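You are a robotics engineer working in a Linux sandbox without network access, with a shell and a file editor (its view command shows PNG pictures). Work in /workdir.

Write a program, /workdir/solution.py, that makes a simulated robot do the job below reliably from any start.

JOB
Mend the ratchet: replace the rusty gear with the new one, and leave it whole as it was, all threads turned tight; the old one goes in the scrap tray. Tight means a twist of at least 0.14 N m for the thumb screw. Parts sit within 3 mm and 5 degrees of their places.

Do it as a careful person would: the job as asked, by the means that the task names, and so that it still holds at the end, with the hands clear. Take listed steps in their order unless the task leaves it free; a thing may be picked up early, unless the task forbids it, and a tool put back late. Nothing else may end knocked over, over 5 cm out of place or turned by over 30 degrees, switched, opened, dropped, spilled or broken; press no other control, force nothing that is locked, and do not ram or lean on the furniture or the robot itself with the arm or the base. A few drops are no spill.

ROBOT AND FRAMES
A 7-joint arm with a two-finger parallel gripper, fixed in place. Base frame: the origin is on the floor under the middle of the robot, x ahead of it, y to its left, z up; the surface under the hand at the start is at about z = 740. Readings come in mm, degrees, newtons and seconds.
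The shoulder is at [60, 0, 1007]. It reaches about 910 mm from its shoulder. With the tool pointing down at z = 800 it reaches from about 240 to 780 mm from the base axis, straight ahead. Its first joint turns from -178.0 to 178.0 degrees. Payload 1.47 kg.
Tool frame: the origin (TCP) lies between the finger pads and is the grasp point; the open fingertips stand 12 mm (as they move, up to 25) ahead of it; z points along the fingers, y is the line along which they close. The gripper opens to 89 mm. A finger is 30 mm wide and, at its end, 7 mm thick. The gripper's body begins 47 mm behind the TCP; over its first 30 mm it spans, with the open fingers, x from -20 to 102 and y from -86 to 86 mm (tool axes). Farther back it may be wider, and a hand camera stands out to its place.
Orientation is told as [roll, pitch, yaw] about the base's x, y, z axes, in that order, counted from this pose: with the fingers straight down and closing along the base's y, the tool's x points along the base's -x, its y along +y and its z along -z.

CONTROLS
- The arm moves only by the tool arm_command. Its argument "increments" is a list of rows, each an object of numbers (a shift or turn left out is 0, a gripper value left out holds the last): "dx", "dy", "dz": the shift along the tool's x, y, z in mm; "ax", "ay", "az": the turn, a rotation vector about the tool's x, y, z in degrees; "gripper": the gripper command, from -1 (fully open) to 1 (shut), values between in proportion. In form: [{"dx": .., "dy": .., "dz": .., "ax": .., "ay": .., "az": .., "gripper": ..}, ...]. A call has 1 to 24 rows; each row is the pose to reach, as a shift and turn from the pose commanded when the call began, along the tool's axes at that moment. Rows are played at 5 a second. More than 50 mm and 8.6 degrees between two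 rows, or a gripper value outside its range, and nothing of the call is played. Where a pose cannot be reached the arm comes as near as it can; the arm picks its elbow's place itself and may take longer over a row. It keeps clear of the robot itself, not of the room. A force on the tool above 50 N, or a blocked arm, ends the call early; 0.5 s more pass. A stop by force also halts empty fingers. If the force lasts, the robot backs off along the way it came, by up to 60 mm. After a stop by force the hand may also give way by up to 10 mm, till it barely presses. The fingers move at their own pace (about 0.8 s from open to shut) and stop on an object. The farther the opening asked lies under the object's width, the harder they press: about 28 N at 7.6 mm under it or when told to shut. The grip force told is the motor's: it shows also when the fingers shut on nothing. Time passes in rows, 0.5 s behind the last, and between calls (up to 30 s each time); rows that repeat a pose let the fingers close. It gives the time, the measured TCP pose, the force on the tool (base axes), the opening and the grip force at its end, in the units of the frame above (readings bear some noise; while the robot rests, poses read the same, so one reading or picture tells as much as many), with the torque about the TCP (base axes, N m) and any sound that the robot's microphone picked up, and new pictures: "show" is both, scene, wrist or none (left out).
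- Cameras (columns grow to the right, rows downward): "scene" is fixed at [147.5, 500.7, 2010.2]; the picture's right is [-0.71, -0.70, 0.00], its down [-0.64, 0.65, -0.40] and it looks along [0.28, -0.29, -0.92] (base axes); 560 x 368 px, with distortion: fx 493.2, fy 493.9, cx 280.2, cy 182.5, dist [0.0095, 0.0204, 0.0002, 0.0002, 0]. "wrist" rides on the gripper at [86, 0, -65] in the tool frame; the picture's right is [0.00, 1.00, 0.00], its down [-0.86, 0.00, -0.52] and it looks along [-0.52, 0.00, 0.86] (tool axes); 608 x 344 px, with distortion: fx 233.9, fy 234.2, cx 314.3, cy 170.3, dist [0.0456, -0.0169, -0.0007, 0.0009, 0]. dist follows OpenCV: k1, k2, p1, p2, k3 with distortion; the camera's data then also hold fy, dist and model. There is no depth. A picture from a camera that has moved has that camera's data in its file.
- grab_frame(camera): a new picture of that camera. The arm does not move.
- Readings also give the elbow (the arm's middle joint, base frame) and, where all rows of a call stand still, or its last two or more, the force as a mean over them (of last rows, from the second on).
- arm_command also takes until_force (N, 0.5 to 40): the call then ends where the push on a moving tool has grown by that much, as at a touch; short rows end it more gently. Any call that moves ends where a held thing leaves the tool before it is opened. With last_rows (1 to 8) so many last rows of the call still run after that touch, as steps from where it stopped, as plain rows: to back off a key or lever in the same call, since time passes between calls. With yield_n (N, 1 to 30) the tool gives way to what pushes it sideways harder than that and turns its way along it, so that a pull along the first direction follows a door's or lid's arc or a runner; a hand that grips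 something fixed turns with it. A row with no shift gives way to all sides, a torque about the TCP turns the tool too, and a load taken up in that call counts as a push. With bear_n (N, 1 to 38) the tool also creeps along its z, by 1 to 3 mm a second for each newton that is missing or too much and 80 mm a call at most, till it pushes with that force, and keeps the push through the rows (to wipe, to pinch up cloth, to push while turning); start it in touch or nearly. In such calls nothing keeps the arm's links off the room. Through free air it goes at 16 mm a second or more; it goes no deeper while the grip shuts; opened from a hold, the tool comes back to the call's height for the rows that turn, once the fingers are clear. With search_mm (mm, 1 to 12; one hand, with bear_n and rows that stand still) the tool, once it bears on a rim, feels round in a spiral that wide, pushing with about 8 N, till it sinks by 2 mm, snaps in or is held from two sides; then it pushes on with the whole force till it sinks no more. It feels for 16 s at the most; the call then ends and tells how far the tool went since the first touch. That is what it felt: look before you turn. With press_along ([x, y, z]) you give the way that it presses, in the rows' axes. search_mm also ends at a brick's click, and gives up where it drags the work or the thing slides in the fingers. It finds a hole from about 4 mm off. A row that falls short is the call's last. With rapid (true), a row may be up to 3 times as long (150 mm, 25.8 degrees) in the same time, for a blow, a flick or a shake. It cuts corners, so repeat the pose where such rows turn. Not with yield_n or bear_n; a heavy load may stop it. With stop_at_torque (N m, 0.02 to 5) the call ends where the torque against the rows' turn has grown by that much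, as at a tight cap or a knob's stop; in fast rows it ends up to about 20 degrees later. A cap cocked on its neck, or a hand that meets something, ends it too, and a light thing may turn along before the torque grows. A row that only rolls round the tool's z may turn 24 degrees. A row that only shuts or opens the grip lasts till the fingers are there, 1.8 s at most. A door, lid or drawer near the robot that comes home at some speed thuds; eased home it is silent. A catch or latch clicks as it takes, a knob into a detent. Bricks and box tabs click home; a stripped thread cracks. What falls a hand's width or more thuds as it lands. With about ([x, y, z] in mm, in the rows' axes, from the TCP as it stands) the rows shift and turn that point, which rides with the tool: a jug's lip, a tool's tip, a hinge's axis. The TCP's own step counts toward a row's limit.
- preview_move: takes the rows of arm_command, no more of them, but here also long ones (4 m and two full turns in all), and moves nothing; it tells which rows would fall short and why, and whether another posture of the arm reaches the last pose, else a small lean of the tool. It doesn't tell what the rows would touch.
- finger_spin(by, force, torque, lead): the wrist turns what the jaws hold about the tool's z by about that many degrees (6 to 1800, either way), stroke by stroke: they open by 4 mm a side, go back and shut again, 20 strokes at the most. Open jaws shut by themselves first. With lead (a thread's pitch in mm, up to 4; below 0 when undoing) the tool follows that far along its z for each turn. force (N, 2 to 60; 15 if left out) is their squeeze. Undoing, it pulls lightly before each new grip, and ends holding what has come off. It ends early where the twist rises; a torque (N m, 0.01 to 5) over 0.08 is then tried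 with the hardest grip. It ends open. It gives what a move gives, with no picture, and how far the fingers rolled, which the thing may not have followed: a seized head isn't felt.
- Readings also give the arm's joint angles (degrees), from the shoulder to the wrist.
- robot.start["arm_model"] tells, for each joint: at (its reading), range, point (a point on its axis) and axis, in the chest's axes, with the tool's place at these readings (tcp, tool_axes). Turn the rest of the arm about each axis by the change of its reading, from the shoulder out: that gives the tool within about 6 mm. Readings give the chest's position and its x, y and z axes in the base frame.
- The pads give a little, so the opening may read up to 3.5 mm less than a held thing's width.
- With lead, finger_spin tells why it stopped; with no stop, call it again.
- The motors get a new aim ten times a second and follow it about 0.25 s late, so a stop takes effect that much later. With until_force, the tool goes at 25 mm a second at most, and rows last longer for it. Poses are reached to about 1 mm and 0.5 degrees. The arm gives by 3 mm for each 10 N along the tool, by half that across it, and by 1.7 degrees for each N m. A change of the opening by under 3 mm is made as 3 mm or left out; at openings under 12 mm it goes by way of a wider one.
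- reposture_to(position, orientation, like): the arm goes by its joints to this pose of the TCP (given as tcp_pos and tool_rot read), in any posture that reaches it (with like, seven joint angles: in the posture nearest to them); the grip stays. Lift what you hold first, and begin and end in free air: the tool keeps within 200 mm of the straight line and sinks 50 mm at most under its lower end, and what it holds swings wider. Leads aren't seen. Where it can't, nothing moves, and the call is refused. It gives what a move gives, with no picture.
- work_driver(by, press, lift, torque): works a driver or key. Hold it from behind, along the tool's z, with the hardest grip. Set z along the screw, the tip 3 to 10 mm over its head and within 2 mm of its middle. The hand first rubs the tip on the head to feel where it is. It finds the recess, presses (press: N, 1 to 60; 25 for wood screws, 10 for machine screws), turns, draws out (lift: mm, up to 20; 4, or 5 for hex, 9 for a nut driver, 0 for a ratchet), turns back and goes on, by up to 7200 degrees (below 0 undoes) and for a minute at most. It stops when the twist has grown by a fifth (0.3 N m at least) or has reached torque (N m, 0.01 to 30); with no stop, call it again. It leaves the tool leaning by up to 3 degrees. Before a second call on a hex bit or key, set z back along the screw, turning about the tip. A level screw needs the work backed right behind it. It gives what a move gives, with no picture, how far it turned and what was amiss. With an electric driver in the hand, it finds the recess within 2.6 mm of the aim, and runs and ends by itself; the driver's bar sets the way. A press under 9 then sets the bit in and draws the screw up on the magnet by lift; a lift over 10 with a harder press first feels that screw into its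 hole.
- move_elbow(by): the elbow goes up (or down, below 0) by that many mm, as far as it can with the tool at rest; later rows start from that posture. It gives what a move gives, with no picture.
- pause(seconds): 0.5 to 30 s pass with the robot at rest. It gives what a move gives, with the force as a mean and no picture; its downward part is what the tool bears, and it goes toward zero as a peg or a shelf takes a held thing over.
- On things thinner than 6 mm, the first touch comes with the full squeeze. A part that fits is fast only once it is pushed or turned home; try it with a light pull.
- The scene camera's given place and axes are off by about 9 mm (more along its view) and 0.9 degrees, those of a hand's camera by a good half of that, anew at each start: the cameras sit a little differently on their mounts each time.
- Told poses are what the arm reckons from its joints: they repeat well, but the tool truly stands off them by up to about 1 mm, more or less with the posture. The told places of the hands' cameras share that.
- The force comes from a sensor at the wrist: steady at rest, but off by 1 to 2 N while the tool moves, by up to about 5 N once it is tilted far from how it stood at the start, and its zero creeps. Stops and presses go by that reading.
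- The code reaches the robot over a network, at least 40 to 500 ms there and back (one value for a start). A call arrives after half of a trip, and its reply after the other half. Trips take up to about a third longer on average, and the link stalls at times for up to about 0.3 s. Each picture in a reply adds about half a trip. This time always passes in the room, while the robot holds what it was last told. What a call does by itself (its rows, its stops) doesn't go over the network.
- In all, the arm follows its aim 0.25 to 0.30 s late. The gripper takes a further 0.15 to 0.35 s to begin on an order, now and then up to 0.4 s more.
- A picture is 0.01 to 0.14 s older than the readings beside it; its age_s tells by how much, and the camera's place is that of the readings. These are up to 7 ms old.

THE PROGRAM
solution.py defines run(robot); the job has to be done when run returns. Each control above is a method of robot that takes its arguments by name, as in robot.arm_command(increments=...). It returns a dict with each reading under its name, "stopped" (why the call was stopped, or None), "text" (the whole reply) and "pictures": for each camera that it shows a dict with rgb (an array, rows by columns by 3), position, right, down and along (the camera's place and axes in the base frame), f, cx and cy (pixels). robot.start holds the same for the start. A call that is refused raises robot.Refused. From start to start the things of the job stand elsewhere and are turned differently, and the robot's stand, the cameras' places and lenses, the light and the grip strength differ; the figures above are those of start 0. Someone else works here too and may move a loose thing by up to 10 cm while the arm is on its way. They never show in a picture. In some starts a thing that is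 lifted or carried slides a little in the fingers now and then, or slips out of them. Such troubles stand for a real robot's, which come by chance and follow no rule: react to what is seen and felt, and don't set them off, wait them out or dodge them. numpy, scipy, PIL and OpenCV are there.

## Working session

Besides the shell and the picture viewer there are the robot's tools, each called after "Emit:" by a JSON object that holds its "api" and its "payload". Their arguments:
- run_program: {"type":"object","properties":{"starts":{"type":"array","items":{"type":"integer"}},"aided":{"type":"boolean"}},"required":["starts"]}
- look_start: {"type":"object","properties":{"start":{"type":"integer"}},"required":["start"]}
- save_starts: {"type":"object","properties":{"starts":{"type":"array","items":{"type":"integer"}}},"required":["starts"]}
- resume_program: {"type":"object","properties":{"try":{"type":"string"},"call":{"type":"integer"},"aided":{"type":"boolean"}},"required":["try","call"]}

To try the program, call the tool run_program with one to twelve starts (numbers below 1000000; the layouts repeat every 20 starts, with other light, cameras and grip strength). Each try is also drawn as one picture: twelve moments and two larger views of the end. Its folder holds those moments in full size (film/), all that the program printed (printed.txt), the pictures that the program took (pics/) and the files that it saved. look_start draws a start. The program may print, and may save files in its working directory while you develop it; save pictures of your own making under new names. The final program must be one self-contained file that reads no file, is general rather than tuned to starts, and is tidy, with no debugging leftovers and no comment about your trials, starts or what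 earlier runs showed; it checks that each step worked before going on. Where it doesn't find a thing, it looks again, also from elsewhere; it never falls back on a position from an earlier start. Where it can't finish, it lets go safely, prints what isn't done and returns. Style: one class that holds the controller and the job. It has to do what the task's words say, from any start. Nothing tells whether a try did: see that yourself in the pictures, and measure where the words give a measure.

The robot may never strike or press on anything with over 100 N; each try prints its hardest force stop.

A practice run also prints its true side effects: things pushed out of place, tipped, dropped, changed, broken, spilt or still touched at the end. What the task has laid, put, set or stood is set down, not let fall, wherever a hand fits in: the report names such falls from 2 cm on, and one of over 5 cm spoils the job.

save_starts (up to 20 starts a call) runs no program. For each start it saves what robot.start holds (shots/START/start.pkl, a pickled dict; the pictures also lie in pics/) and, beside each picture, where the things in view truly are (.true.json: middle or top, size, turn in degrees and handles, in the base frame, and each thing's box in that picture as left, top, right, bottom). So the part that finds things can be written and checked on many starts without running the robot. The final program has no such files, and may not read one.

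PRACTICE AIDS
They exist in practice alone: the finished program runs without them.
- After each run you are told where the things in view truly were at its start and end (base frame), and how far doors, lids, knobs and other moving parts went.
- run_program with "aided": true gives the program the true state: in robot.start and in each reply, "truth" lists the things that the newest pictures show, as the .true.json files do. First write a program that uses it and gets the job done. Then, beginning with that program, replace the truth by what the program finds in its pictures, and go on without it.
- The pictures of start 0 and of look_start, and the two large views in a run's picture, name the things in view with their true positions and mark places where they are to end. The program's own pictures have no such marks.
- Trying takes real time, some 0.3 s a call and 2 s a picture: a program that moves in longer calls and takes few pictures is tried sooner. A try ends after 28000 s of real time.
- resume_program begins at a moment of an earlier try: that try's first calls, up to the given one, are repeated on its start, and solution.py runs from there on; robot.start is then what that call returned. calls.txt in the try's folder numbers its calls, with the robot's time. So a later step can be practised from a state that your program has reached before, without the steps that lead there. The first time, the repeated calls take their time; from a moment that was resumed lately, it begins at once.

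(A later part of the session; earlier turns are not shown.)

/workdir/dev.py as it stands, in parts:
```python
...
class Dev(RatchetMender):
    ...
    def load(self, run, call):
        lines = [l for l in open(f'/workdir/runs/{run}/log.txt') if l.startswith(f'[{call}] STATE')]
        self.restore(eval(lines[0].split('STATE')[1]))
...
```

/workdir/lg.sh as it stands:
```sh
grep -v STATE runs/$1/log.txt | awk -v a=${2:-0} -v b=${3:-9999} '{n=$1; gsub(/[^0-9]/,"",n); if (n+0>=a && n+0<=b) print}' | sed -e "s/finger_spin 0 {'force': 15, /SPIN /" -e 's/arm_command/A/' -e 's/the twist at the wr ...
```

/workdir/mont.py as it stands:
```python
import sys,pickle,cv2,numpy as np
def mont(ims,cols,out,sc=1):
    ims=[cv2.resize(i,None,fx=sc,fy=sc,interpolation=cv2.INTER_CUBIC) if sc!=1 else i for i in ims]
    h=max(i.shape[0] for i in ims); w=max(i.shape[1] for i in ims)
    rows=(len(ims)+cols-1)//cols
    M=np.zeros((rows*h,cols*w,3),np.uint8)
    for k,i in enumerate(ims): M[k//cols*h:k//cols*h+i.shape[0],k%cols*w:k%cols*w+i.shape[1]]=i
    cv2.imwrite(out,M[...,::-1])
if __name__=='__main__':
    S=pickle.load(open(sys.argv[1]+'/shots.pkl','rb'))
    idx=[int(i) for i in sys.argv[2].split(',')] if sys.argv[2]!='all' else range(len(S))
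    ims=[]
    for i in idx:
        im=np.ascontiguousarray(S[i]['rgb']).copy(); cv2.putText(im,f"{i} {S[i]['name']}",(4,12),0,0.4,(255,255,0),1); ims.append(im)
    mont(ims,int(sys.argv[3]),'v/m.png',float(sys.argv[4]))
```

Emit:
{"api": "run_program", "payload": {"starts": [20,21,24,25], "aided": true}}

```text
start 20: the program ran to its end; ended at 695 s after 221 calls; force stops 0; side effects: none; picture: runs/022_start20/film.png
truly, at the start (base frame, mm): new gear middle [524.0, 116.0, 767.0], turned 5.0 degrees; cover plate middle [630.0, 182.0, 785.0], turned -90.0 degrees; thumb screw middle [630.0, 232.0, 791.0], turned -90.0 degrees; thumb screw middle [630.0, 138.0, 791.0], turned -90.0 degrees; rusty gear middle [630.0, 190.0, 786.0], turned -90.0 degrees; scrap tray top [462.0, 342.0, 744.0], turned 152.0 degrees; scrap tray middle [462.0, 342.0, 752.0], turned 152.0 degrees; ratchet body middle [630.0, 17.0, 765.0], turned -90.0 degrees
truly, at the end (base frame, mm): new gear middle [480.0, 124.0, 757.0], turned -90.0 degrees; cover plate middle [570.0, 136.0, 758.0], turned -57.0 degrees; thumb screw middle [487.0, 241.0, 748.0], turned 155.0 degrees; thumb screw middle [712.0, -20.0, 748.0], turned 26.0 degrees; rusty gear middle [612.0, 216.0, 805.0], turned -94.0 degrees; scrap tray top [462.0, 342.0, 744.0], turned 152.0 degrees; ratchet body middle [630.0, 17.0, 765.0], turned -90.0 degrees; scrap tray middle [462.0, 342.0, 752.0], turned 152.0 degrees; ratchet leaflet middle [826.0, 38.0, 873.0], turned -92.0 degrees

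start 21: the program ran to its end; ended at 732 s after 207 calls; force stops 0; side effects: none; picture: runs/022_start21/film.png
truly, at the start (base frame, mm): new gear middle [484.0, 71.0, 767.0], turned 70.0 degrees; cover plate middle [680.0, -68.0, 785.0], turned -90.0 degrees; thumb screw middle [680.0, -18.0, 791.0], turned -90.0 degrees; thumb screw middle [680.0, -112.0, 791.0], turned -90.0 degrees; rusty gear middle [680.0, -60.0, 786.0], turned -90.0 degrees; scrap tray top [730.0, 140.0, 744.0], turned -90.0 degrees
truly, at the end (base frame, mm): new gear middle [616.0, 180.0, 759.0], turned -21.0 degrees; cover plate middle [604.0, -129.0, 754.0], turned -92.0 degrees; thumb screw middle [580.0, -187.0, 760.0], turned -24.0 degrees; thumb screw middle [544.0, -170.0, 748.0], turned -43.0 degrees; rusty gear middle [684.0, -76.0, 790.0], turned -95.0 degrees; scrap tray top [730.0, 140.0, 744.0], turned -90.0 degrees; scrap tray middle [730.0, 140.0, 752.0], turned -90.0 degrees; yellow t-shirt middle [723.0, 379.0, 772.0], its own corners (two of the hem, then the upper outer ends) [[644.0, 375.0, 741.0], [716.0, 383.0, 741.0], [772.0, 281.0, 741.0], [668.0, 456.0, 741.0]], the middle of its top edge [807.0, 357.0, 745.0], 20% lying open; ratchet body middle [680.0, -234.0, 765.0], turned -90.0 degrees; ratchet leaflet middle [872.0, -170.0, 873.0], turned -91.0 degrees

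start 24: the program ran to its end; ended at 658 s after 227 calls; force stops 0; side effects: none; picture: runs/022_start24/film.png
truly, at the start (base frame, mm): new gear middle [718.0, 36.0, 767.0], turned -22.0 degrees; cover plate middle [630.0, 83.0, 785.0], turned -90.0 degrees; thumb screw middle [630.0, 132.0, 791.0], turned -90.0 degrees; thumb screw middle [630.0, 38.0, 791.0], turned -90.0 degrees; rusty gear middle [630.0, 90.0, 786.0], turned -90.0 degrees; scrap tray top [680.0, 290.0, 744.0], turned -90.0 degrees; ratchet body middle [630.0, -83.0, 765.0], turned -90.0 degrees
truly, at the end (base frame, mm): new gear middle [741.0, -27.0, 757.0], turned 165.0 degrees; cover plate middle [515.0, -18.0, 760.0], turned -90.0 degrees; thumb screw middle [420.0, -9.0, 748.0], turned 94.0 degrees; thumb screw middle [489.0, -208.0, 748.0], turned 89.0 degrees; rusty gear middle [680.0, 248.0, 771.0], turned -106.0 degrees; scrap tray top [680.0, 290.0, 744.0], turned -90.0 degrees; ratchet leaflet middle [871.0, -31.0, 873.0], turned -90.0 degrees; ratchet body middle [630.0, -83.0, 765.0], turned -90.0 degrees; scrap tray middle [680.0, 290.0, 752.0], turned -90.0 degrees

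start 25: the program ran to its end; ended at 675 s after 212 calls; force stops 0; side effects: none; picture: runs/022_start25/film.png
truly, at the start (base frame, mm): new gear middle [616.0, 75.0, 767.0], turned 131.0 degrees; cover plate middle [730.0, -68.0, 785.0], turned -90.0 degrees; thumb screw middle [730.0, -18.0, 791.0], turned -90.0 degrees; thumb screw middle [730.0, -112.0, 791.0], turned -90.0 degrees; rusty gear middle [730.0, -60.0, 786.0], turned -90.0 degrees; scrap tray top [780.0, 140.0, 744.0], turned -90.0 degrees
truly, at the end (base frame, mm): new gear middle [585.0, 108.0, 757.0], turned -82.0 degrees; cover plate middle [660.0, -144.0, 757.0], turned -121.0 degrees; thumb screw middle [668.0, -128.0, 748.0], turned -18.0 degrees; thumb screw middle [599.0, -190.0, 748.0], turned -59.0 degrees; rusty gear middle [776.0, 150.0, 761.0], turned 23.0 degrees; scrap tray top [780.0, 140.0, 744.0], turned -90.0 degrees; scrap tray middle [780.0, 140.0, 752.0], turned -90.0 degrees; ratchet body middle [730.0, -234.0, 765.0], turned -90.0 degrees; yellow t-shirt middle [773.0, 379.0, 772.0], its own corners (two of the hem, then the upper outer ends) [[694.0, 375.0, 741.0], [766.0, 383.0, 741.0], [822.0, 281.0, 741.0], [718.0, 456.0, 741.0]], the middle of its top edge [857.0, 357.0, 745.0], 20% lying open
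```

```bash
cd /workdir && for r in 20 21 24 25; do echo == $r; grep -h "DROP" runs/022_start$r/log.txt | cut -c1-250; done; sh lg.sh 022_start20 28 62 200
```

```text
== 20
[73] DROP the inner thumb screw [([712.0, -20.0, 748.0], 26.0, 75)] [array([211.,  82.])]
[122] DROP the outer thumb screw [([494.0, 175.0, 748.0], -146.0, 75)] [array([  16., -136.])]
[150] DROP the cover [([570.0, 136.0, 758.0], -57.0, 16)] [array([ 55., -60.])]
[181] DROP the rusty gear [([612.0, 216.0, 805.0], -94.0, 0)] [array([-25., -18.])]
[215] DROP the new gear [([480.0, 124.0, 757.0], -90.0, 110)] [array([  67., -150.])]
== 21
[65] DROP the inner thumb screw [([544.0, -170.0, 748.0], -43.0, 75)] [array([ 110., -136.])]
[111] DROP the outer thumb screw [([585.0, -186.0, 760.0], -14.0, 180)] [array([126., -95.])]
[142] DROP the cover [([604.0, -129.0, 754.0], -92.0, 12)] [array([ 69., -76.])]
[170] DROP the rusty gear [([683.0, -76.0, 790.0], -95.0, 66)] [array([15.,  3.])]
[201] DROP the new gear [([616.0, 180.0, 759.0], -21.0, 105)] [array([-240.,  -65.])]
== 24
[74] DROP the inner thumb screw [([489.0, -208.0, 748.0], 89.0, 75)] [array([ 298., -143.])]
[125] DROP the outer thumb screw [([420.0, -9.0, 748.0], 94.0, 75)] [array([  98., -211.])]
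[156] DROP the cover [([515.0, -18.0, 760.0], -90.0, 12)] [array([ 108., -116.])]
[187] DROP the rusty gear [([680.0, 248.0, 771.0], -106.0, 0)] [array([-157.,   51.])]
[221] DROP the new gear [([741.0, -27.0, 757.0], 165.0, 110)] [array([118., 110.])]
== 25
[65] DROP the inner thumb screw [([599.0, -191.0, 748.0], -58.0, 75)] [array([ 132., -131.])]
[113] DROP the outer thumb screw [([665.0, -121.0, 748.0], -28.0, 75)] [array([ 62., -65.])]
[144] DROP the cover [([660.0, -144.0, 757.0], -121.0, 12)] [array([ 85., -70.])]
[175] DROP the rusty gear [([776.0, 150.0, 761.0], 23.0, 110)] [array([-210.,   45.])]
[206] DROP the new gear [([585.0, 108.0, 757.0], -82.0, 110)] [array([-167., -146.])]
    #28 A 1 {} t54.6 [514.4, -34, 803.9] [0, 0.1, 90] F[0, -0.3, -0.1] T0 w0/20.3 j-26.6,78.2 e1280
[29] measured [515.31  -4.35 270.03 630.35 190.76 269.88  -1.55  -2.61   6.4    0.23  -0.3    0.51] 740.1
    #30 A 2 {} t56.2 [514.7, -33.7, 856.9] [0, 0, 90] F[-0.2, 0, 0.2] T0 w0/20.1 j-28.3,82.3 e1292
    #31 A 7 {} t58.5 [630.9, 138.9, 857.4] [0.1, 0.1, 89.5] F[0.1, 0.1, 0.3] T-0.01 w37.9/0.1 j-19.2,96.9 e1235
    #32 A 3 {uf: 6} t60.9 [630.7, 138.5, 821.5] [-0.1, -0.2, 89.8] F[0, -0.4, 0.1] T-0.01 w37.9/0 j-18.1,95.6 e1225
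    #33 A 2 {uf: 6} t62.1 [630.7, 138.3, 821.8] [-0.1, -0.1, 89.8] F[0.1, 0, -0.1] T0.01 w37.9/0 j-18.2,95.6 e1225
    #34 A 2 {uf: 6} t63.2 [630.7, 138.3, 821.8] [-0.1, -0.1, 89.8] F[0.1, 0.1, 0] T0.01 w37.9/0 j-18.2,95.6 e1225
    #35 A 2 {uf: 6} t64.4 [630, 139, 820.9] [-0.1, -0.1, 89.8] F[0.2, 0.1, 0.1] T0.01 w37.9/0 j-18.2,95.7 e1225
[36] in hand the inner scr (3, 1.5, 3, 0.5, 4, 2) [ -0.09   0.06 -49.46  -0.13  -0.11   0.18] 0.85
[36] T scr [([630, 232, 791], -90, 0), ([630, 138, 791], -90, 0)]
    #37 A 2 {} t66 [630.1, 139, 822.9] [-0.1, -0.1, 89.8] F[0.3, -0.1, 0] T0.01 w37.9/0 j-18.2,95.8 e1226
    #38 finger_spin 0 {'by': -1800, 'force': 15, 'lead': np.float64(-1)} t131.7 [629.8, 138.6, 825.1] [-0.4, -0.9, 20.1] F[-0.3, -0.2, -0.1] T0 w31.7/0 j37.3,-169.1 e1216 r: -1010 strokes: 6
    #39 A 2 {} t132.8 [629.8, 138.5, 822.9] [0, 0.1, 20.1] F[-0.2, -0.3, 0.1] T0.01 w31.7/0 j37.2,-169.5 e1213
    #40 A 2 {} t134 [629.8, 138.5, 823] [0, 0.1, 20.1] F[-0.1, -0.1, 0.1] T0.01 w31.7/0 j37.2,-169.5 e1213
    #41 A 2 {} t135.1 [630.6, 139.2, 822.9] [0, 0.1, 20.1] F[-0.1, -0.2, 0.1] T0.01 w31.7/0.1 j37.2,-169.5 e1212
    #42 A 2 {} t136.3 [630.5, 139.2, 822.9] [0, 0.1, 20.1] F[-0.4, -0.1, 0.2] T0 w31.7/0.2 j37.2,-169.5 e1212
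    #43 finger_spin 0 {'by': np.float64(-929.9999999999995), 'force': 15, 'lead': np.float64(-1)} t209.4 [629.9, 138.4, 826.4] [0.3, 0.3, 20.2] F[-0.2, 0.1, 0.2] T0 w31.2/0 j38.3,-169.7 e1213 r: -900 
    #44 A 1 {} t210.3 [629.9, 138.4, 826.4] [0.3, 0.3, 20.2] F[0.1, 0.4, -0.2] T0 w31.2/0.1 j38.3,-169.7 e1213
    #45 A 20 {} t215.1 [630.1, 138.7, 827.4] [-0.3, 0, -135.9] F[-0.3, 0.1, -0.1] T0.01 w31.2/0 j9.7,-26.5 e1230
    #46 A 20 {} t219.9 [630.5, 139.4, 826.7] [-0.1, 0.1, 67.7] F[0.2, -0.1, 0] T0.01 w31.2/0.1 j-18.8,118 e1227
    #47 A 2 {} t221 [630.5, 138.4, 827.2] [-0.1, 0.1, 60.2] F[-0.1, 0, 0.1] T0 w31.2/0.1 j-20.2,124.8 e1226
    #48 A 2 {} t222.3 [630.5, 138.5, 827.2] [-0.1, 0.1, 59.7] F[-0.2, 0, 0] T0 w31.2/0.1 j-20.3,125.2 e1226
    #49 A 1 {} t223.8 [630.1, 138.9, 827.3] [0, 0, 59.7] F[-0.9, 0.1, 0.4] T0 w20.9/28.1 j-20.2,125.2 e1226
    #50 A 20 {} t228.6 [629.8, 138.2, 827.7] [0, 0.1, -145.7] F[0.4, 0, -2.6] T0.01 w20.9/27.8 j8,-17.4 e1231
    #51 A 2 {} t229.8 [629.9, 138.2, 827.7] [0, 0, -130.1] F[-2.5, -1.6, -2.2] T0 w20.9/28.4 j10.8,-31.7 e1230
    #52 A 8 {uf: 4} t231.2 [629.9, 138.2, 827.7] [0, 0, -130.2] F[-1.7, -1.4, -0.4] T0.02 w20.9/27.6 j10.8,-31.6 e1230 stopped in row 4: TOUCH
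    #53 A 1 {} t232.6 [630.9, 139.3, 827.6] [0, 0, -130.2] F[0, -0.2, 0] T0.01 w33.1/0 j10.8,-31.5 e1229
    #54 A 20 {} t237.5 [630, 138.6, 826.5] [0.1, -0.2, 75.4] F[-0.1, -0.2, -0.2] T0 w33.1/0 j-17.2,110.7 e1228
    #55 A 3 {} t238.8 [630.1, 139.1, 827.4] [0.1, 0, 60.1] F[-0.3, -0.2, -0.1] T0 w33.1/0.1 j-20,124.9 e1226
    #56 A 1 {} t240.2 [630.5, 139.1, 827.6] [0.2, 0, 60.1] F[-0.2, -0.3, -0.1] T0 w20.9/27.9 j-20,124.9 e1226
    #57 A 20 {} t245 [630.1, 138.5, 828.3] [0, -0.2, -145.4] F[-2.6, -1.3, -0.5] T0.01 w20.9/27.7 j8.1,-17.4 e1230
    #58 A 2 {} t246.1 [630.3, 138.4, 828.6] [-0.1, -0.2, -130] F[-3, -1.4, -0.3] T0.01 w20.9/28.1 j10.9,-31.7 e1229
    #59 A 8 {uf: 4} t248.5 [630.3, 139.1, 836.6] [0, 0, -130.3] F[-0.1, -0.2, -0.8] T0.01 w20.9/27.6 j11,-31.5 e1232
[60] in hand the inner scr (1.5, 1.5, 3, 0.5, 1, 0.1) [ -0.54  -0.05 -51.06  -0.02   0.05  -0.  ] 0.89
[60] T scr [([630, 232, 791], -90, 0), ([631, 139, 806], 1, 1)]
    #61 A 6 {uf: 12} t250.8 [630.5, 139.2, 861.1] [-0.1, 0, -130.3] F[0, 0, -0.1] T0.01 w20.9/27.9 j11.3,-31.9 e1239
    #62 A 1 {} t251.9 [630.3, 139.2, 871.7] [0, 0, -130.3] F[-0.4, -0.1, -0.6] T0 w20.9/28.1 j11.4,-32 e1241
```

```bash
cd /workdir && python3 - <<'E'
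import pickle,cv2,numpy as np
from mont import mont
ims=[]
for r in (20,21,24,25):
    S=pickle.load(open(f'runs/022_start{r}/shots.pkl','rb'))
    for i,d in enumerate(S):
        if ' near ' in d['name'] and 'screw' in d['name']:
            im=d['rgb'][40:300,150:480].copy(); cv2.putText(im,f"{r}:{i} {d['target'][1:]}",(4,12),0,0.4,(255,255,0),1); ims.append(im)
mont(ims,6,'v/m.png',1)
E
```

```text
(no output)
```

View /workdir/v/m.png

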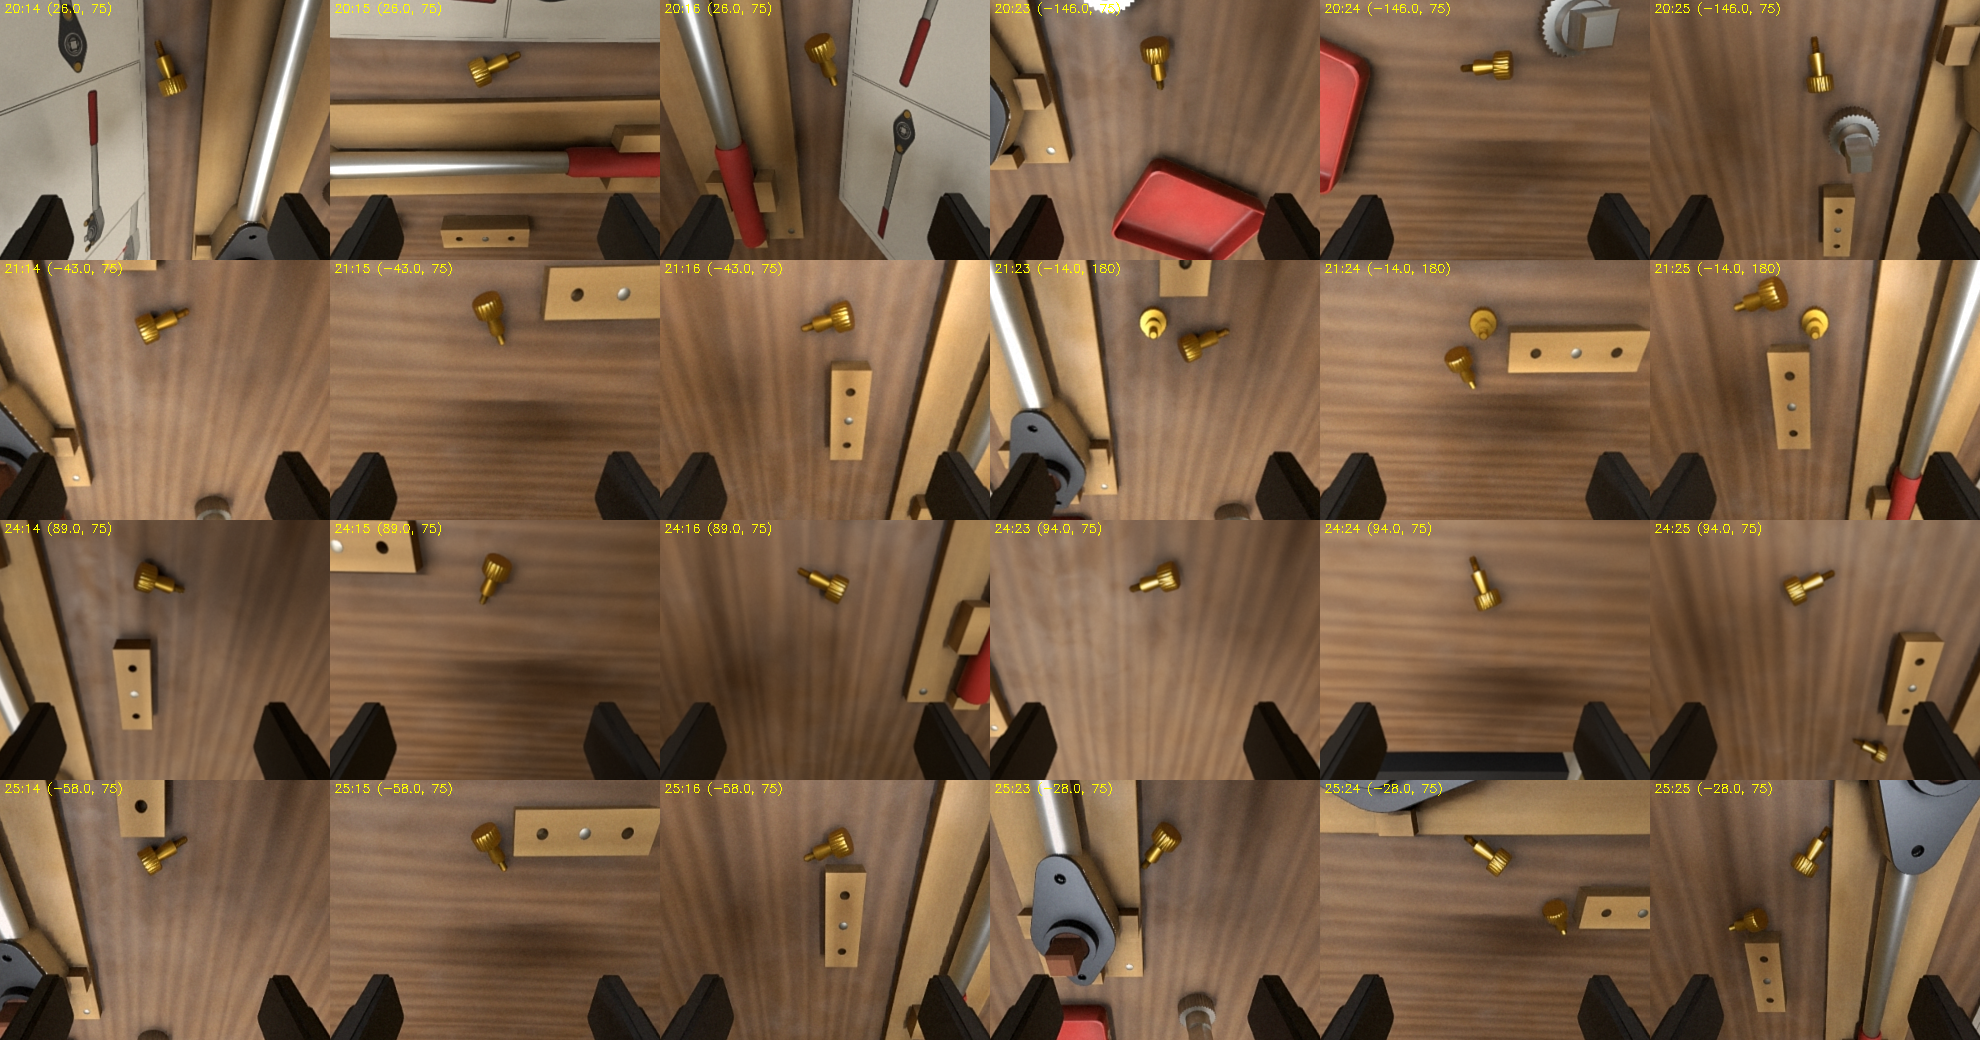

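```bash
cd /workdir && python3 - <<'E'
import pickle,cv2,numpy as np
from mont import mont
ims=[]
for r in (20,21,24,25):
    S=pickle.load(open(f'runs/022_start{r}/shots.pkl','rb'))
    k=0
    for i,d in enumerate(S):
        if ' near ' in d['name'] and 'screw' not in d['name']:
            k+=1
            if k%3==0: continue
            im=d['rgb'][10:230,150:480].copy(); cv2.putText(im,f"{r}:{i} {d['target'][1:]}",(4,12),0,0.4,(255,255,0),1); ims.append(im)
mont(ims,6,'v/m.png',1)
E
```

```text
(no output)
```

View /workdir/v/m.png

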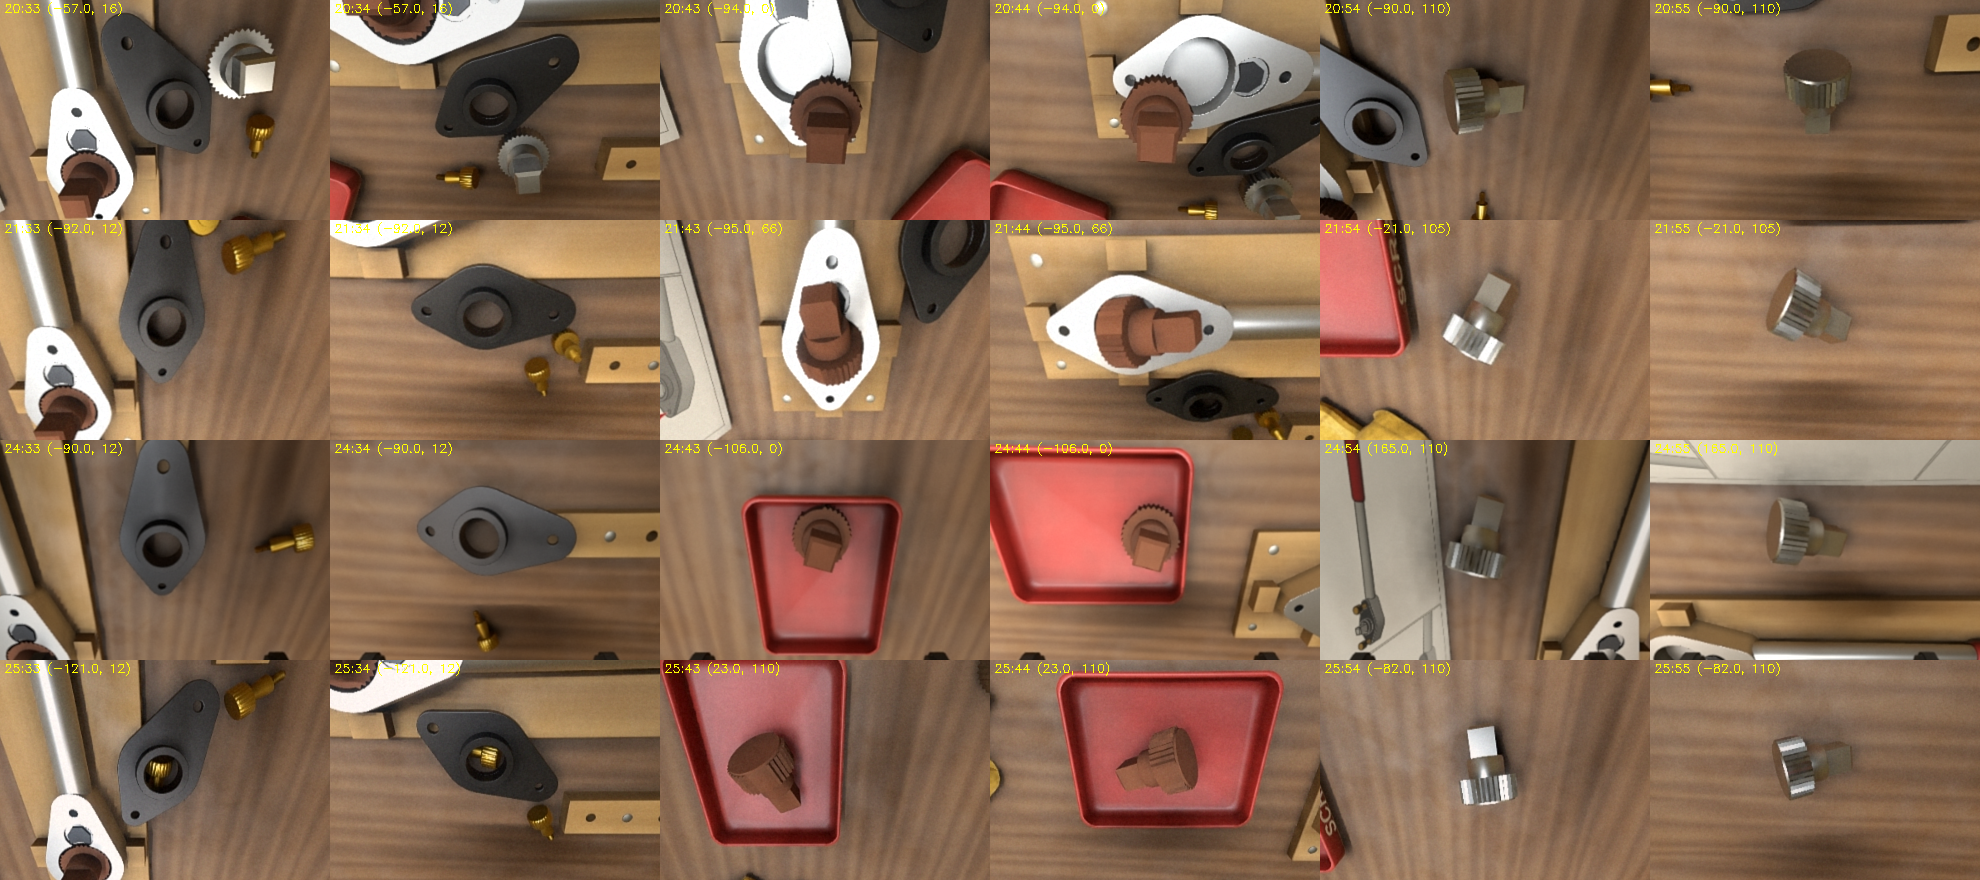

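```bash
cd /workdir && for f in runs/0*/log.txt; do grep -n -i -B2 -A0 "left the\|leaves\|no longer\|slipped\|thud" $f | grep -v STATE | grep -i "left the\|leaves\|no longer\|slipped\|thud" | cut -c1-260 | sed "s|^|${f:5:12} |"; done | grep -v "^022" | head -40; ls runs | wc -l
```

```text
010_start13/ 20:    #18 arm_command 13 {} t552.6 [565.6, 199.9, 881.1] [0.1, -0.1, 78.1] F[0.0, 0.2, 0.4] T0.0 w0.0/16.8 j0.5,123.5 (2s) stopped in row 7: the held thing left the tool; the commanded pose is now the measured one
018_start40/ 323:    #215 arm_command 4 {} t689.2 [524.6, 118.6, 881.1] [-0.1, 0.0, 92.6] F[-0.6, 0.3, 0.0] T0.0 w0.0/22.9 j-4.3,101.2 e1290 (2s) stopped in row 4: the held thing left the tool; the commanded pose is now the measured one
018_start46/ 148:    #112 arm_command 2 {} t494.1 [629.8, 41.5, 850.2] [0.3, 0.2, 90.4] F[-0.5, 0.3, -0.5] T0.0 w29.7/0.2 j2.8,95.0 e1245 (1s) stopped in row 2: the held thing left the tool; the commanded pose is now the measured one
018_start51/ 297:    #208 arm_command 10 {} t756.5 [615.6, -83.6, 870.6] [-0.2, 0.2, 89.6] F[-0.1, 0.3, 0.1] T0.01 w0.0/18.4 j1.6,82.5 e1256 (3s) stopped in row 8: the held thing left the tool; the commanded pose is now the measured one
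64
```

```bash
cd /workdir && ls -d runs/*; for f in runs/01[0-9]*/log.txt; do echo -n "${f:5:12} "; grep -c "" $f; done | tr '\n' ' '; grep -h TROUBLE runs/01*/log.txt | cut -c1-120; sh lg.sh 018_start40 210 217 200;  sh lg.sh 018_start46 108 114 200; sh lg.sh 018_start51 203 210 200
```

```text
runs/002_start0
runs/003_start0
runs/004_start0
runs/005_start0
runs/005_start1
runs/005_start11
runs/005_start12
runs/005_start15
runs/005_start16
runs/005_start19
runs/005_start4
runs/005_start5
runs/005_start6
runs/005_start8
runs/005_start9
runs/006_start0
runs/007_start10
runs/007_start13
runs/007_start2
runs/007_start3
runs/008_start13
runs/008_start2
runs/008_start3
runs/009_start13
runs/010_start13
runs/011_start13
runs/012_start13
runs/013_start21
runs/013_start25
runs/014_start21
runs/014_start26
runs/014_start27
runs/015_start28
runs/015_start33
runs/015_start44
runs/015_start45
runs/016_start33
runs/017_start33
runs/018_start40
runs/018_start41
runs/018_start42
runs/018_start46
runs/018_start49
runs/018_start51
runs/018_start56
runs/018_start59
runs/019_start41
runs/020_start0
runs/021_start20
runs/021_start21
runs/021_start22
runs/021_start23
runs/021_start24
runs/021_start25
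runs/021_start26
runs/021_start27
runs/021_start29
runs/021_start30
runs/021_start31
runs/021_start32
runs/022_start20
runs/022_start21
runs/022_start24
runs/022_start25
010_start13/ 134 011_start13/ 57 012_start13/ 58 013_start21/ 165 013_start25/ 163 014_start21/ 79 014_start26/ 76 014_start27/ 73 015_start28/ 405 015_start33/ 399 015_start44/ 367 015_start45/ 377 016_start33/ 0 017_start33/ 6 018_start40/ 626 018_start41/ 122 018_start42/ 460 018_start46/ 260 018_start49/ 446 018_start51/ 445 018_start56/ 434 018_start59/ 446 019_start41/ 26 [129] TROUBLE scrap_old_gear the arm can't reach a pose that the job needs
[170] TROUBLE fit_cover the fingers met something on the way to the cover
[174] TROUBLE fit_new_gear the new gear doesn't go in
[215] TROUBLE fit_new_gear the new gear isn't in the fingers
[275] TROUBLE fit_cover the cover's holes aren't over the threads
[81] TROUBLE take_out the inner thumb screw doesn't come out
[86] TROUBLE take_out the inner thumb screw isn't where it was seen
[91] TROUBLE take_out the inner thumb screw isn't where it was seen
[99] TROUBLE take_out the inner thumb screw isn't where it was seen
[112] TROUBLE take_cover_off the cover isn't in the fingers
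[140] TROUBLE take_cover_off the cover can't be found
[161] TROUBLE take_cover_off the cover can't be found
[182] TROUBLE take_cover_off the cover can't be found
[208] TROUBLE start_screw the inner thumb screw isn't in the fingers
[241] TROUBLE start_screw the inner thumb screw can't be found
[268] TROUBLE start_screw the inner thumb screw can't be found
[297] TROUBLE start_screw the inner thumb screw isn't where it was seen
    #210 A 2 {uf: 6} t683.7 [525.1, 119.2, 800.3] [0, 0, 92.6] F[-0.3, 0.1, 0.5] T0.01 w35.6/0.1 j-3.9,100.4 e1272
[211] in hand the new gear [  0.41  -0.04 -60.87  -0.12  -0.76   0.14] 0.89
[211] T new gear [([525, 117, 768], 3, 0)]
    #212 A 1 {} t685.4 [525, 119.2, 800.3] [0, 0, 93.1] F[-0.6, 0.2, 0.4] T-0.01 w18.8/28.4 j-3.8,100 e1272
[213] in hand the new gear [  0.47   0.25 -60.9   -0.13  -0.92   0.02] 0.93
[213] T new gear [([525, 117, 767], 3, 0)]
    #214 A 6 {uf: 12} t687.7 [525.2, 118.7, 826.3] [0, 0, 92.6] F[-0.5, 0.2, -3.2] T0.01 w18.8/27.8 j-4.1,100.7 e1279
    #215 A 4 {} t689.2 [524.6, 118.6, 881.1] [-0.1, 0, 92.6] F[-0.6, 0.3, 0] T0 w0/22.9 j-4.3,101.2 e1290 stopped in row 4: the held thing left the tool; the commanded pose is now the measured one
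[215] TROUBLE fit_new_gear the new gear isn't in the fingers
[216] T new gear [([512, 119, 767], 3, 0)]
    #217 pause 0 {'seconds': 8} t698.3 [524.6, 118.6, 881] [0, 0, 92.6] F[-0.6, 0.2, 0.1] T0.01 w0/22.2 j-4.2,101.2 e1290
[108] in hand the cover [ -0.1    0.73 -30.85  -0.08  -0.45  -0.08] 0.69
[108] T cover plate [([630, 33, 785], -90, 0)]
    #109 A 1 {} t490.8 [630, 41.2, 808.9] [-0.1, 0.1, 90.3] F[-0.4, 0.3, -0.4] T0.01 w39.9/28.3 j2.9,95.2 e1234
[110] in hand the cover [  0.18   0.31 -30.77  -0.06  -0.5    0.18] 0.59
[110] T cover plate [([629, 33, 785], -90, 0)]
    #111 A 6 {uf: 12} t492.9 [629.7, 41.4, 834.2] [-0.1, 0, 90.3] F[-0.4, 0.3, -2.3] T-0.01 w39.9/27.3 j2.8,95 e1242
    #112 A 2 {} t494.1 [629.8, 41.5, 850.2] [0.3, 0.2, 90.4] F[-0.5, 0.3, -0.5] T0 w29.7/0.2 j2.8,95 e1245 stopped in row 2: the held thing left the tool; the commanded pose is now the measured one
[112] TROUBLE take_cover_off the cover isn't in the fingers
[113] T cover plate [([628, 33, 785], -95, 0)]
    #114 pause 0 {'seconds': 8} t503 [629.9, 41.4, 850.2] [0.3, 0.2, 90.3] F[-0.4, 0.2, -0.2] T0 w0/23.3 j2.8,95 e1245
[203] in hand the inner scr [ -0.74  -0.34 -50.74  -0.15   0.29   0.14] 0.76
[203] T scr [([515, -175, 768], -125, 0), ([515, -236, 768], 89, 0)]
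    #204 A 1 {} t749 [514.8, -235.9, 798.8] [-0.2, 0.1, 90.2] F[-0.2, 0.5, 0.2] T0.01 w20.9/22.6 j-5.6,60.1 e1260
[205] in hand the inner scr [ -1.11  -0.37 -50.88  -0.23   0.44   0.14] 0.53
[205] T scr [([515, -175, 768], -125, 0), ([515, -236, 768], 89, 0)]
    #206 A 6 {uf: 12} t751.9 [514.6, -236.1, 823.4] [0.3, 0.1, 89.7] F[-0.1, 0.3, -0.4] T0 w20.9/22.6 j-6.1,61.1 e1266
    #207 A 4 {} t753.9 [514.2, -235.9, 870.5] [-0.2, 0.1, 89.6] F[0.1, 0.2, -0.2] T0 w20.9/22.8 j-6.6,61.4 e1278
    #208 A 10 {} t756.5 [615.6, -83.6, 870.6] [-0.2, 0.2, 89.6] F[-0.1, 0.3, 0.1] T0.01 w0/18.4 j1.6,82.5 e1256 stopped in row 8: the held thing left the tool; the commanded pose is now the measured o
[208] TROUBLE start_screw the inner scr isn't in the fingers
[209] T scr [([515, -175, 768], -125, 0), ([602, -170, 772], -45, 180)]
    #210 pause 0 {'seconds': 8} t766.1 [615.3, -83.3, 870.6] [-0.3, 0.1, 89.6] F[0.1, 0.3, 0.2] T0 w0/18.3 j1.6,82.4 e1257
```

Emit:
{"api": "run_program", "payload": {"starts": [22,23,26,27,29,30,32,35], "aided": true}}

```text
start 22: the program ran to its end; ended at 631 s after 199 calls; force stops 0; side effects: rt worn was dropped, not set down; picture: runs/023_start22/film.png
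truly, at the start (base frame, mm): new gear middle [469.0, 134.0, 767.0], turned -24.0 degrees; cover plate middle [680.0, 32.0, 785.0], turned -90.0 degrees; thumb screw middle [680.0, 82.0, 791.0], turned -90.0 degrees; thumb screw middle [680.0, -12.0, 791.0], turned -90.0 degrees; rusty gear middle [680.0, 40.0, 786.0], turned -90.0 degrees; scrap tray top [692.0, 228.0, 744.0], turned -64.0 degrees; ratchet body middle [680.0, -133.0, 765.0], turned -90.0 degrees
truly, at the end (base frame, mm): new gear middle [417.0, 170.0, 768.0], turned -29.0 degrees; cover plate middle [592.0, -47.0, 761.0], turned -96.0 degrees; thumb screw middle [564.0, -91.0, 748.0], turned -77.0 degrees; rusty gear middle [767.0, 153.0, 757.0], turned -49.0 degrees; scrap tray top [691.0, 231.0, 744.0], turned -64.0 degrees; scrap tray middle [691.0, 231.0, 752.0], turned -64.0 degrees; ratchet body middle [680.0, -133.0, 765.0], turned -90.0 degrees; yellow t-shirt middle [723.0, 479.0, 772.0], its own corners (two of the hem, then the upper outer ends) [[644.0, 475.0, 741.0], [716.0, 483.0, 741.0], [772.0, 381.0, 741.0], [668.0, 556.0, 741.0]], the middle of its top edge [807.0, 457.0, 745.0], 20% lying open
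FAILED RuntimeError("the new gear isn't where it was seen")

start 23: the program ran to its end; ended at 686 s after 205 calls; force stops 0; side effects: none; picture: runs/023_start23/film.png
truly, at the start (base frame, mm): new gear middle [504.0, 154.0, 767.0], turned 48.0 degrees; cover plate middle [630.0, 83.0, 785.0], turned -90.0 degrees; thumb screw middle [630.0, 132.0, 791.0], turned -90.0 degrees; thumb screw middle [630.0, 38.0, 791.0], turned -90.0 degrees; rusty gear middle [630.0, 90.0, 786.0], turned -90.0 degrees; scrap tray top [680.0, 290.0, 744.0], turned -90.0 degrees
truly, at the end (base frame, mm): new gear middle [605.0, 106.0, 805.0], turned 46.0 degrees; cover plate middle [546.0, 64.0, 747.0], turned -81.0 degrees; thumb screw middle [422.0, -11.0, 748.0], turned -76.0 degrees; thumb screw middle [555.0, -113.0, 748.0], turned -59.0 degrees; scrap tray top [682.0, 310.0, 744.0], turned -91.0 degrees; ratchet body middle [630.0, -83.0, 765.0], turned -90.0 degrees; scrap tray middle [682.0, 310.0, 752.0], turned -91.0 degrees; ratchet leaflet middle [875.0, -40.0, 873.0], turned -88.0 degrees

start 26: the program ran to its end; ended at 582 s after 156 calls; force stops 0; side effects: rt cover is still touched; picture: runs/023_start26/film.png
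truly, at the start (base frame, mm): new gear middle [519.0, 190.0, 767.0], turned 131.0 degrees; cover plate middle [630.0, 33.0, 785.0], turned -90.0 degrees; thumb screw middle [630.0, 82.0, 791.0], turned -90.0 degrees; thumb screw middle [630.0, -12.0, 791.0], turned -90.0 degrees; rusty gear middle [630.0, 40.0, 786.0], turned -90.0 degrees; scrap tray top [680.0, 240.0, 744.0], turned -90.0 degrees; ratchet body middle [630.0, -133.0, 765.0], turned -90.0 degrees
truly, at the end (base frame, mm): new gear middle [519.0, 190.0, 767.0], turned 131.0 degrees; cover plate middle [620.0, 31.0, 807.0], turned -97.0 degrees; thumb screw middle [502.0, 45.0, 748.0], turned 36.0 degrees; thumb screw middle [526.0, -180.0, 768.0], turned -18.0 degrees; rusty gear middle [631.0, 40.0, 786.0], turned -92.0 degrees; scrap tray top [680.0, 240.0, 744.0], turned -90.0 degrees; ratchet body middle [630.0, -133.0, 765.0], turned -90.0 degrees; scrap tray middle [680.0, 240.0, 752.0], turned -90.0 degrees; ratchet leaflet middle [876.0, -54.0, 873.0], turned -91.0 degrees; yellow t-shirt middle [673.0, 480.0, 772.0], its own corners (two of the hem, then the upper outer ends) [[594.0, 475.0, 741.0], [666.0, 484.0, 741.0], [722.0, 381.0, 741.0], [618.0, 556.0, 741.0]], the middle of its top edge [756.0, 457.0, 745.0], 20% lying open
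FAILED RuntimeError('the fingers met something on the way to the rusty gear')

start 27: the program ran to its end; ended at 612 s after 162 calls; force stops 0; side effects: none; picture: runs/023_start27/film.png
truly, at the start (base frame, mm): new gear middle [503.0, 244.0, 767.0], turned -126.0 degrees; cover plate middle [630.0, 83.0, 785.0], turned -90.0 degrees; thumb screw middle [630.0, 132.0, 791.0], turned -90.0 degrees; thumb screw middle [630.0, 38.0, 791.0], turned -90.0 degrees; rusty gear middle [630.0, 90.0, 786.0], turned -90.0 degrees; scrap tray top [680.0, 290.0, 744.0], turned -90.0 degrees
truly, at the end (base frame, mm): new gear middle [503.0, 244.0, 767.0], turned -126.0 degrees; cover plate middle [562.0, 21.0, 756.0], turned -92.0 degrees; thumb screw middle [498.0, -37.0, 748.0], turned -162.0 degrees; thumb screw middle [599.0, 9.0, 760.0], turned 3.0 degrees; rusty gear middle [630.0, 90.0, 786.0], turned -90.0 degrees; scrap tray top [680.0, 290.0, 744.0], turned -90.0 degrees; ratchet body middle [630.0, -83.0, 765.0], turned -90.0 degrees; scrap tray middle [680.0, 290.0, 752.0], turned -90.0 degrees; ratchet leaflet middle [866.0, -51.0, 873.0], turned -88.0 degrees; yellow t-shirt middle [673.0, 530.0, 772.0], its own corners (two of the hem, then the upper outer ends) [[594.0, 525.0, 741.0], [666.0, 534.0, 741.0], [722.0, 431.0, 741.0], [618.0, 606.0, 741.0]], the middle of its top edge [756.0, 507.0, 745.0], 20% lying open
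FAILED RuntimeError("the rusty gear isn't in the fingers")

start 29: the program ran to its end; ended at 696 s after 213 calls; force stops 0; side effects: none; picture: runs/023_start29/film.png
truly, at the start (base frame, mm): new gear middle [507.0, 171.0, 767.0], turned 15.0 degrees; cover plate middle [630.0, 83.0, 785.0], turned -90.0 degrees; thumb screw middle [630.0, 132.0, 791.0], turned -90.0 degrees; thumb screw middle [630.0, 38.0, 791.0], turned -90.0 degrees; rusty gear middle [630.0, 90.0, 786.0], turned -90.0 degrees; scrap tray top [626.0, 225.0, 744.0], turned 5.0 degrees; ratchet body middle [630.0, -83.0, 765.0], turned -90.0 degrees; ratchet leaflet middle [860.0, 29.0, 873.0], turned -94.0 degrees; scrap tray middle [626.0, 225.0, 752.0], turned 5.0 degrees
truly, at the end (base frame, mm): new gear middle [532.0, 88.0, 759.0], turned -126.0 degrees; cover plate middle [533.0, 22.0, 747.0], turned -78.0 degrees; thumb screw middle [485.0, -117.0, 748.0], turned 162.0 degrees; thumb screw middle [543.0, -114.0, 748.0], turned -8.0 degrees; rusty gear middle [628.0, 131.0, 806.0], turned -91.0 degrees; scrap tray top [626.0, 225.0, 744.0], turned 5.0 degrees; ratchet body middle [630.0, -83.0, 765.0], turned -90.0 degrees; scrap tray middle [626.0, 225.0, 752.0], turned 5.0 degrees; ratchet leaflet middle [860.0, 29.0, 873.0], turned -94.0 degrees

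start 30: the program ran to its end; ended at 690 s after 214 calls; force stops 0; side effects: rt worn was dropped, not set down; picture: runs/023_start30/film.png
truly, at the start (base frame, mm): new gear middle [467.0, 33.0, 767.0], turned -47.0 degrees; cover plate middle [630.0, -67.0, 785.0], turned -90.0 degrees; thumb screw middle [630.0, -18.0, 791.0], turned -90.0 degrees; thumb screw middle [630.0, -112.0, 791.0], turned -90.0 degrees; rusty gear middle [630.0, -60.0, 786.0], turned -90.0 degrees; scrap tray top [591.0, 90.0, 744.0], turned -6.0 degrees; scrap tray middle [591.0, 90.0, 752.0], turned -6.0 degrees; ratchet body middle [630.0, -233.0, 765.0], turned -90.0 degrees
truly, at the end (base frame, mm): new gear middle [569.0, -12.0, 764.0], turned 100.0 degrees; cover plate middle [559.0, -88.0, 762.0], turned -48.0 degrees; thumb screw middle [515.0, -197.0, 758.0], turned 101.0 degrees; thumb screw middle [515.0, -282.0, 780.0], turned -54.0 degrees; rusty gear middle [542.0, 18.0, 758.0], turned -74.0 degrees; scrap tray middle [591.0, 97.0, 752.0], turned -9.0 degrees; ratchet body middle [630.0, -233.0, 765.0], turned -90.0 degrees; ratchet leaflet middle [840.0, -80.0, 873.0], turned -97.0 degrees; yellow t-shirt middle [673.0, 380.0, 772.0], its own corners (two of the hem, then the upper outer ends) [[594.0, 375.0, 741.0], [666.0, 384.0, 741.0], [722.0, 281.0, 741.0], [618.0, 456.0, 741.0]], the middle of its top edge [756.0, 357.0, 745.0], 20% lying open

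start 32: the program ran to its end; ended at 716 s after 222 calls; force stops 0; side effects: none; picture: runs/023_start32/film.png
truly, at the start (base frame, mm): new gear middle [549.0, 211.0, 767.0], turned 146.0 degrees; cover plate middle [630.0, -17.0, 785.0], turned -90.0 degrees; thumb screw middle [630.0, 32.0, 791.0], turned -90.0 degrees; thumb screw middle [630.0, -62.0, 791.0], turned -90.0 degrees; rusty gear middle [630.0, -10.0, 786.0], turned -90.0 degrees; scrap tray top [680.0, 190.0, 744.0], turned -90.0 degrees; scrap tray middle [680.0, 190.0, 752.0], turned -90.0 degrees; yellow t-shirt middle [673.0, 430.0, 772.0], its own corners (two of the hem, then the upper outer ends) [[594.0, 425.0, 741.0], [666.0, 434.0, 741.0], [722.0, 331.0, 741.0], [618.0, 506.0, 741.0]], the middle of its top edge [756.0, 407.0, 745.0], 20% lying open
truly, at the end (base frame, mm): new gear middle [540.0, 50.0, 757.0], turned -25.0 degrees; cover plate middle [677.0, 84.0, 769.0], turned -61.0 degrees; thumb screw middle [498.0, -5.0, 748.0], turned 13.0 degrees; thumb screw middle [568.0, -27.0, 748.0], turned -165.0 degrees; rusty gear middle [675.0, 90.0, 773.0], turned -79.0 degrees; scrap tray top [681.0, 199.0, 744.0], turned -91.0 degrees; ratchet body middle [630.0, -183.0, 765.0], turned -90.0 degrees; scrap tray middle [681.0, 199.0, 752.0], turned -91.0 degrees; ratchet leaflet middle [855.0, -162.0, 873.0], turned -86.0 degrees; yellow t-shirt middle [673.0, 430.0, 772.0], its own corners (two of the hem, then the upper outer ends) [[594.0, 425.0, 741.0], [666.0, 434.0, 741.0], [722.0, 331.0, 741.0], [618.0, 506.0, 741.0]], the middle of its top edge [756.0, 407.0, 745.0], 20% lying open

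start 35: the program ran to its end; ended at 707 s after 211 calls; force stops 0; side effects: none; picture: runs/023_start35/film.png
truly, at the start (base frame, mm): new gear middle [527.0, 282.0, 767.0], turned -63.0 degrees; cover plate middle [680.0, 83.0, 785.0], turned -90.0 degrees; thumb screw middle [680.0, 132.0, 791.0], turned -90.0 degrees; thumb screw middle [680.0, 38.0, 791.0], turned -90.0 degrees; rusty gear middle [680.0, 90.0, 786.0], turned -90.0 degrees; scrap tray top [707.0, 254.0, 744.0], turned -116.0 degrees; ratchet body middle [680.0, -83.0, 765.0], turned -90.0 degrees
truly, at the end (base frame, mm): new gear middle [634.0, 149.0, 779.0], turned -68.0 degrees; cover plate middle [548.0, -14.0, 759.0], turned -93.0 degrees; thumb screw middle [602.0, -26.0, 748.0], turned -11.0 degrees; thumb screw middle [617.0, -102.0, 748.0], turned -176.0 degrees; rusty gear middle [709.0, 291.0, 761.0], turned 135.0 degrees; scrap tray middle [707.0, 254.0, 752.0], turned -116.0 degrees; ratchet body middle [680.0, -83.0, 765.0], turned -90.0 degrees; ratchet leaflet middle [924.0, 50.0, 873.0], turned -89.0 degrees; yellow t-shirt middle [723.0, 530.0, 772.0], its own corners (two of the hem, then the upper outer ends) [[644.0, 525.0, 741.0], [716.0, 534.0, 741.0], [772.0, 431.0, 741.0], [668.0, 606.0, 741.0]], the middle of its top edge [806.0, 507.0, 745.0], 20% lying open
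```

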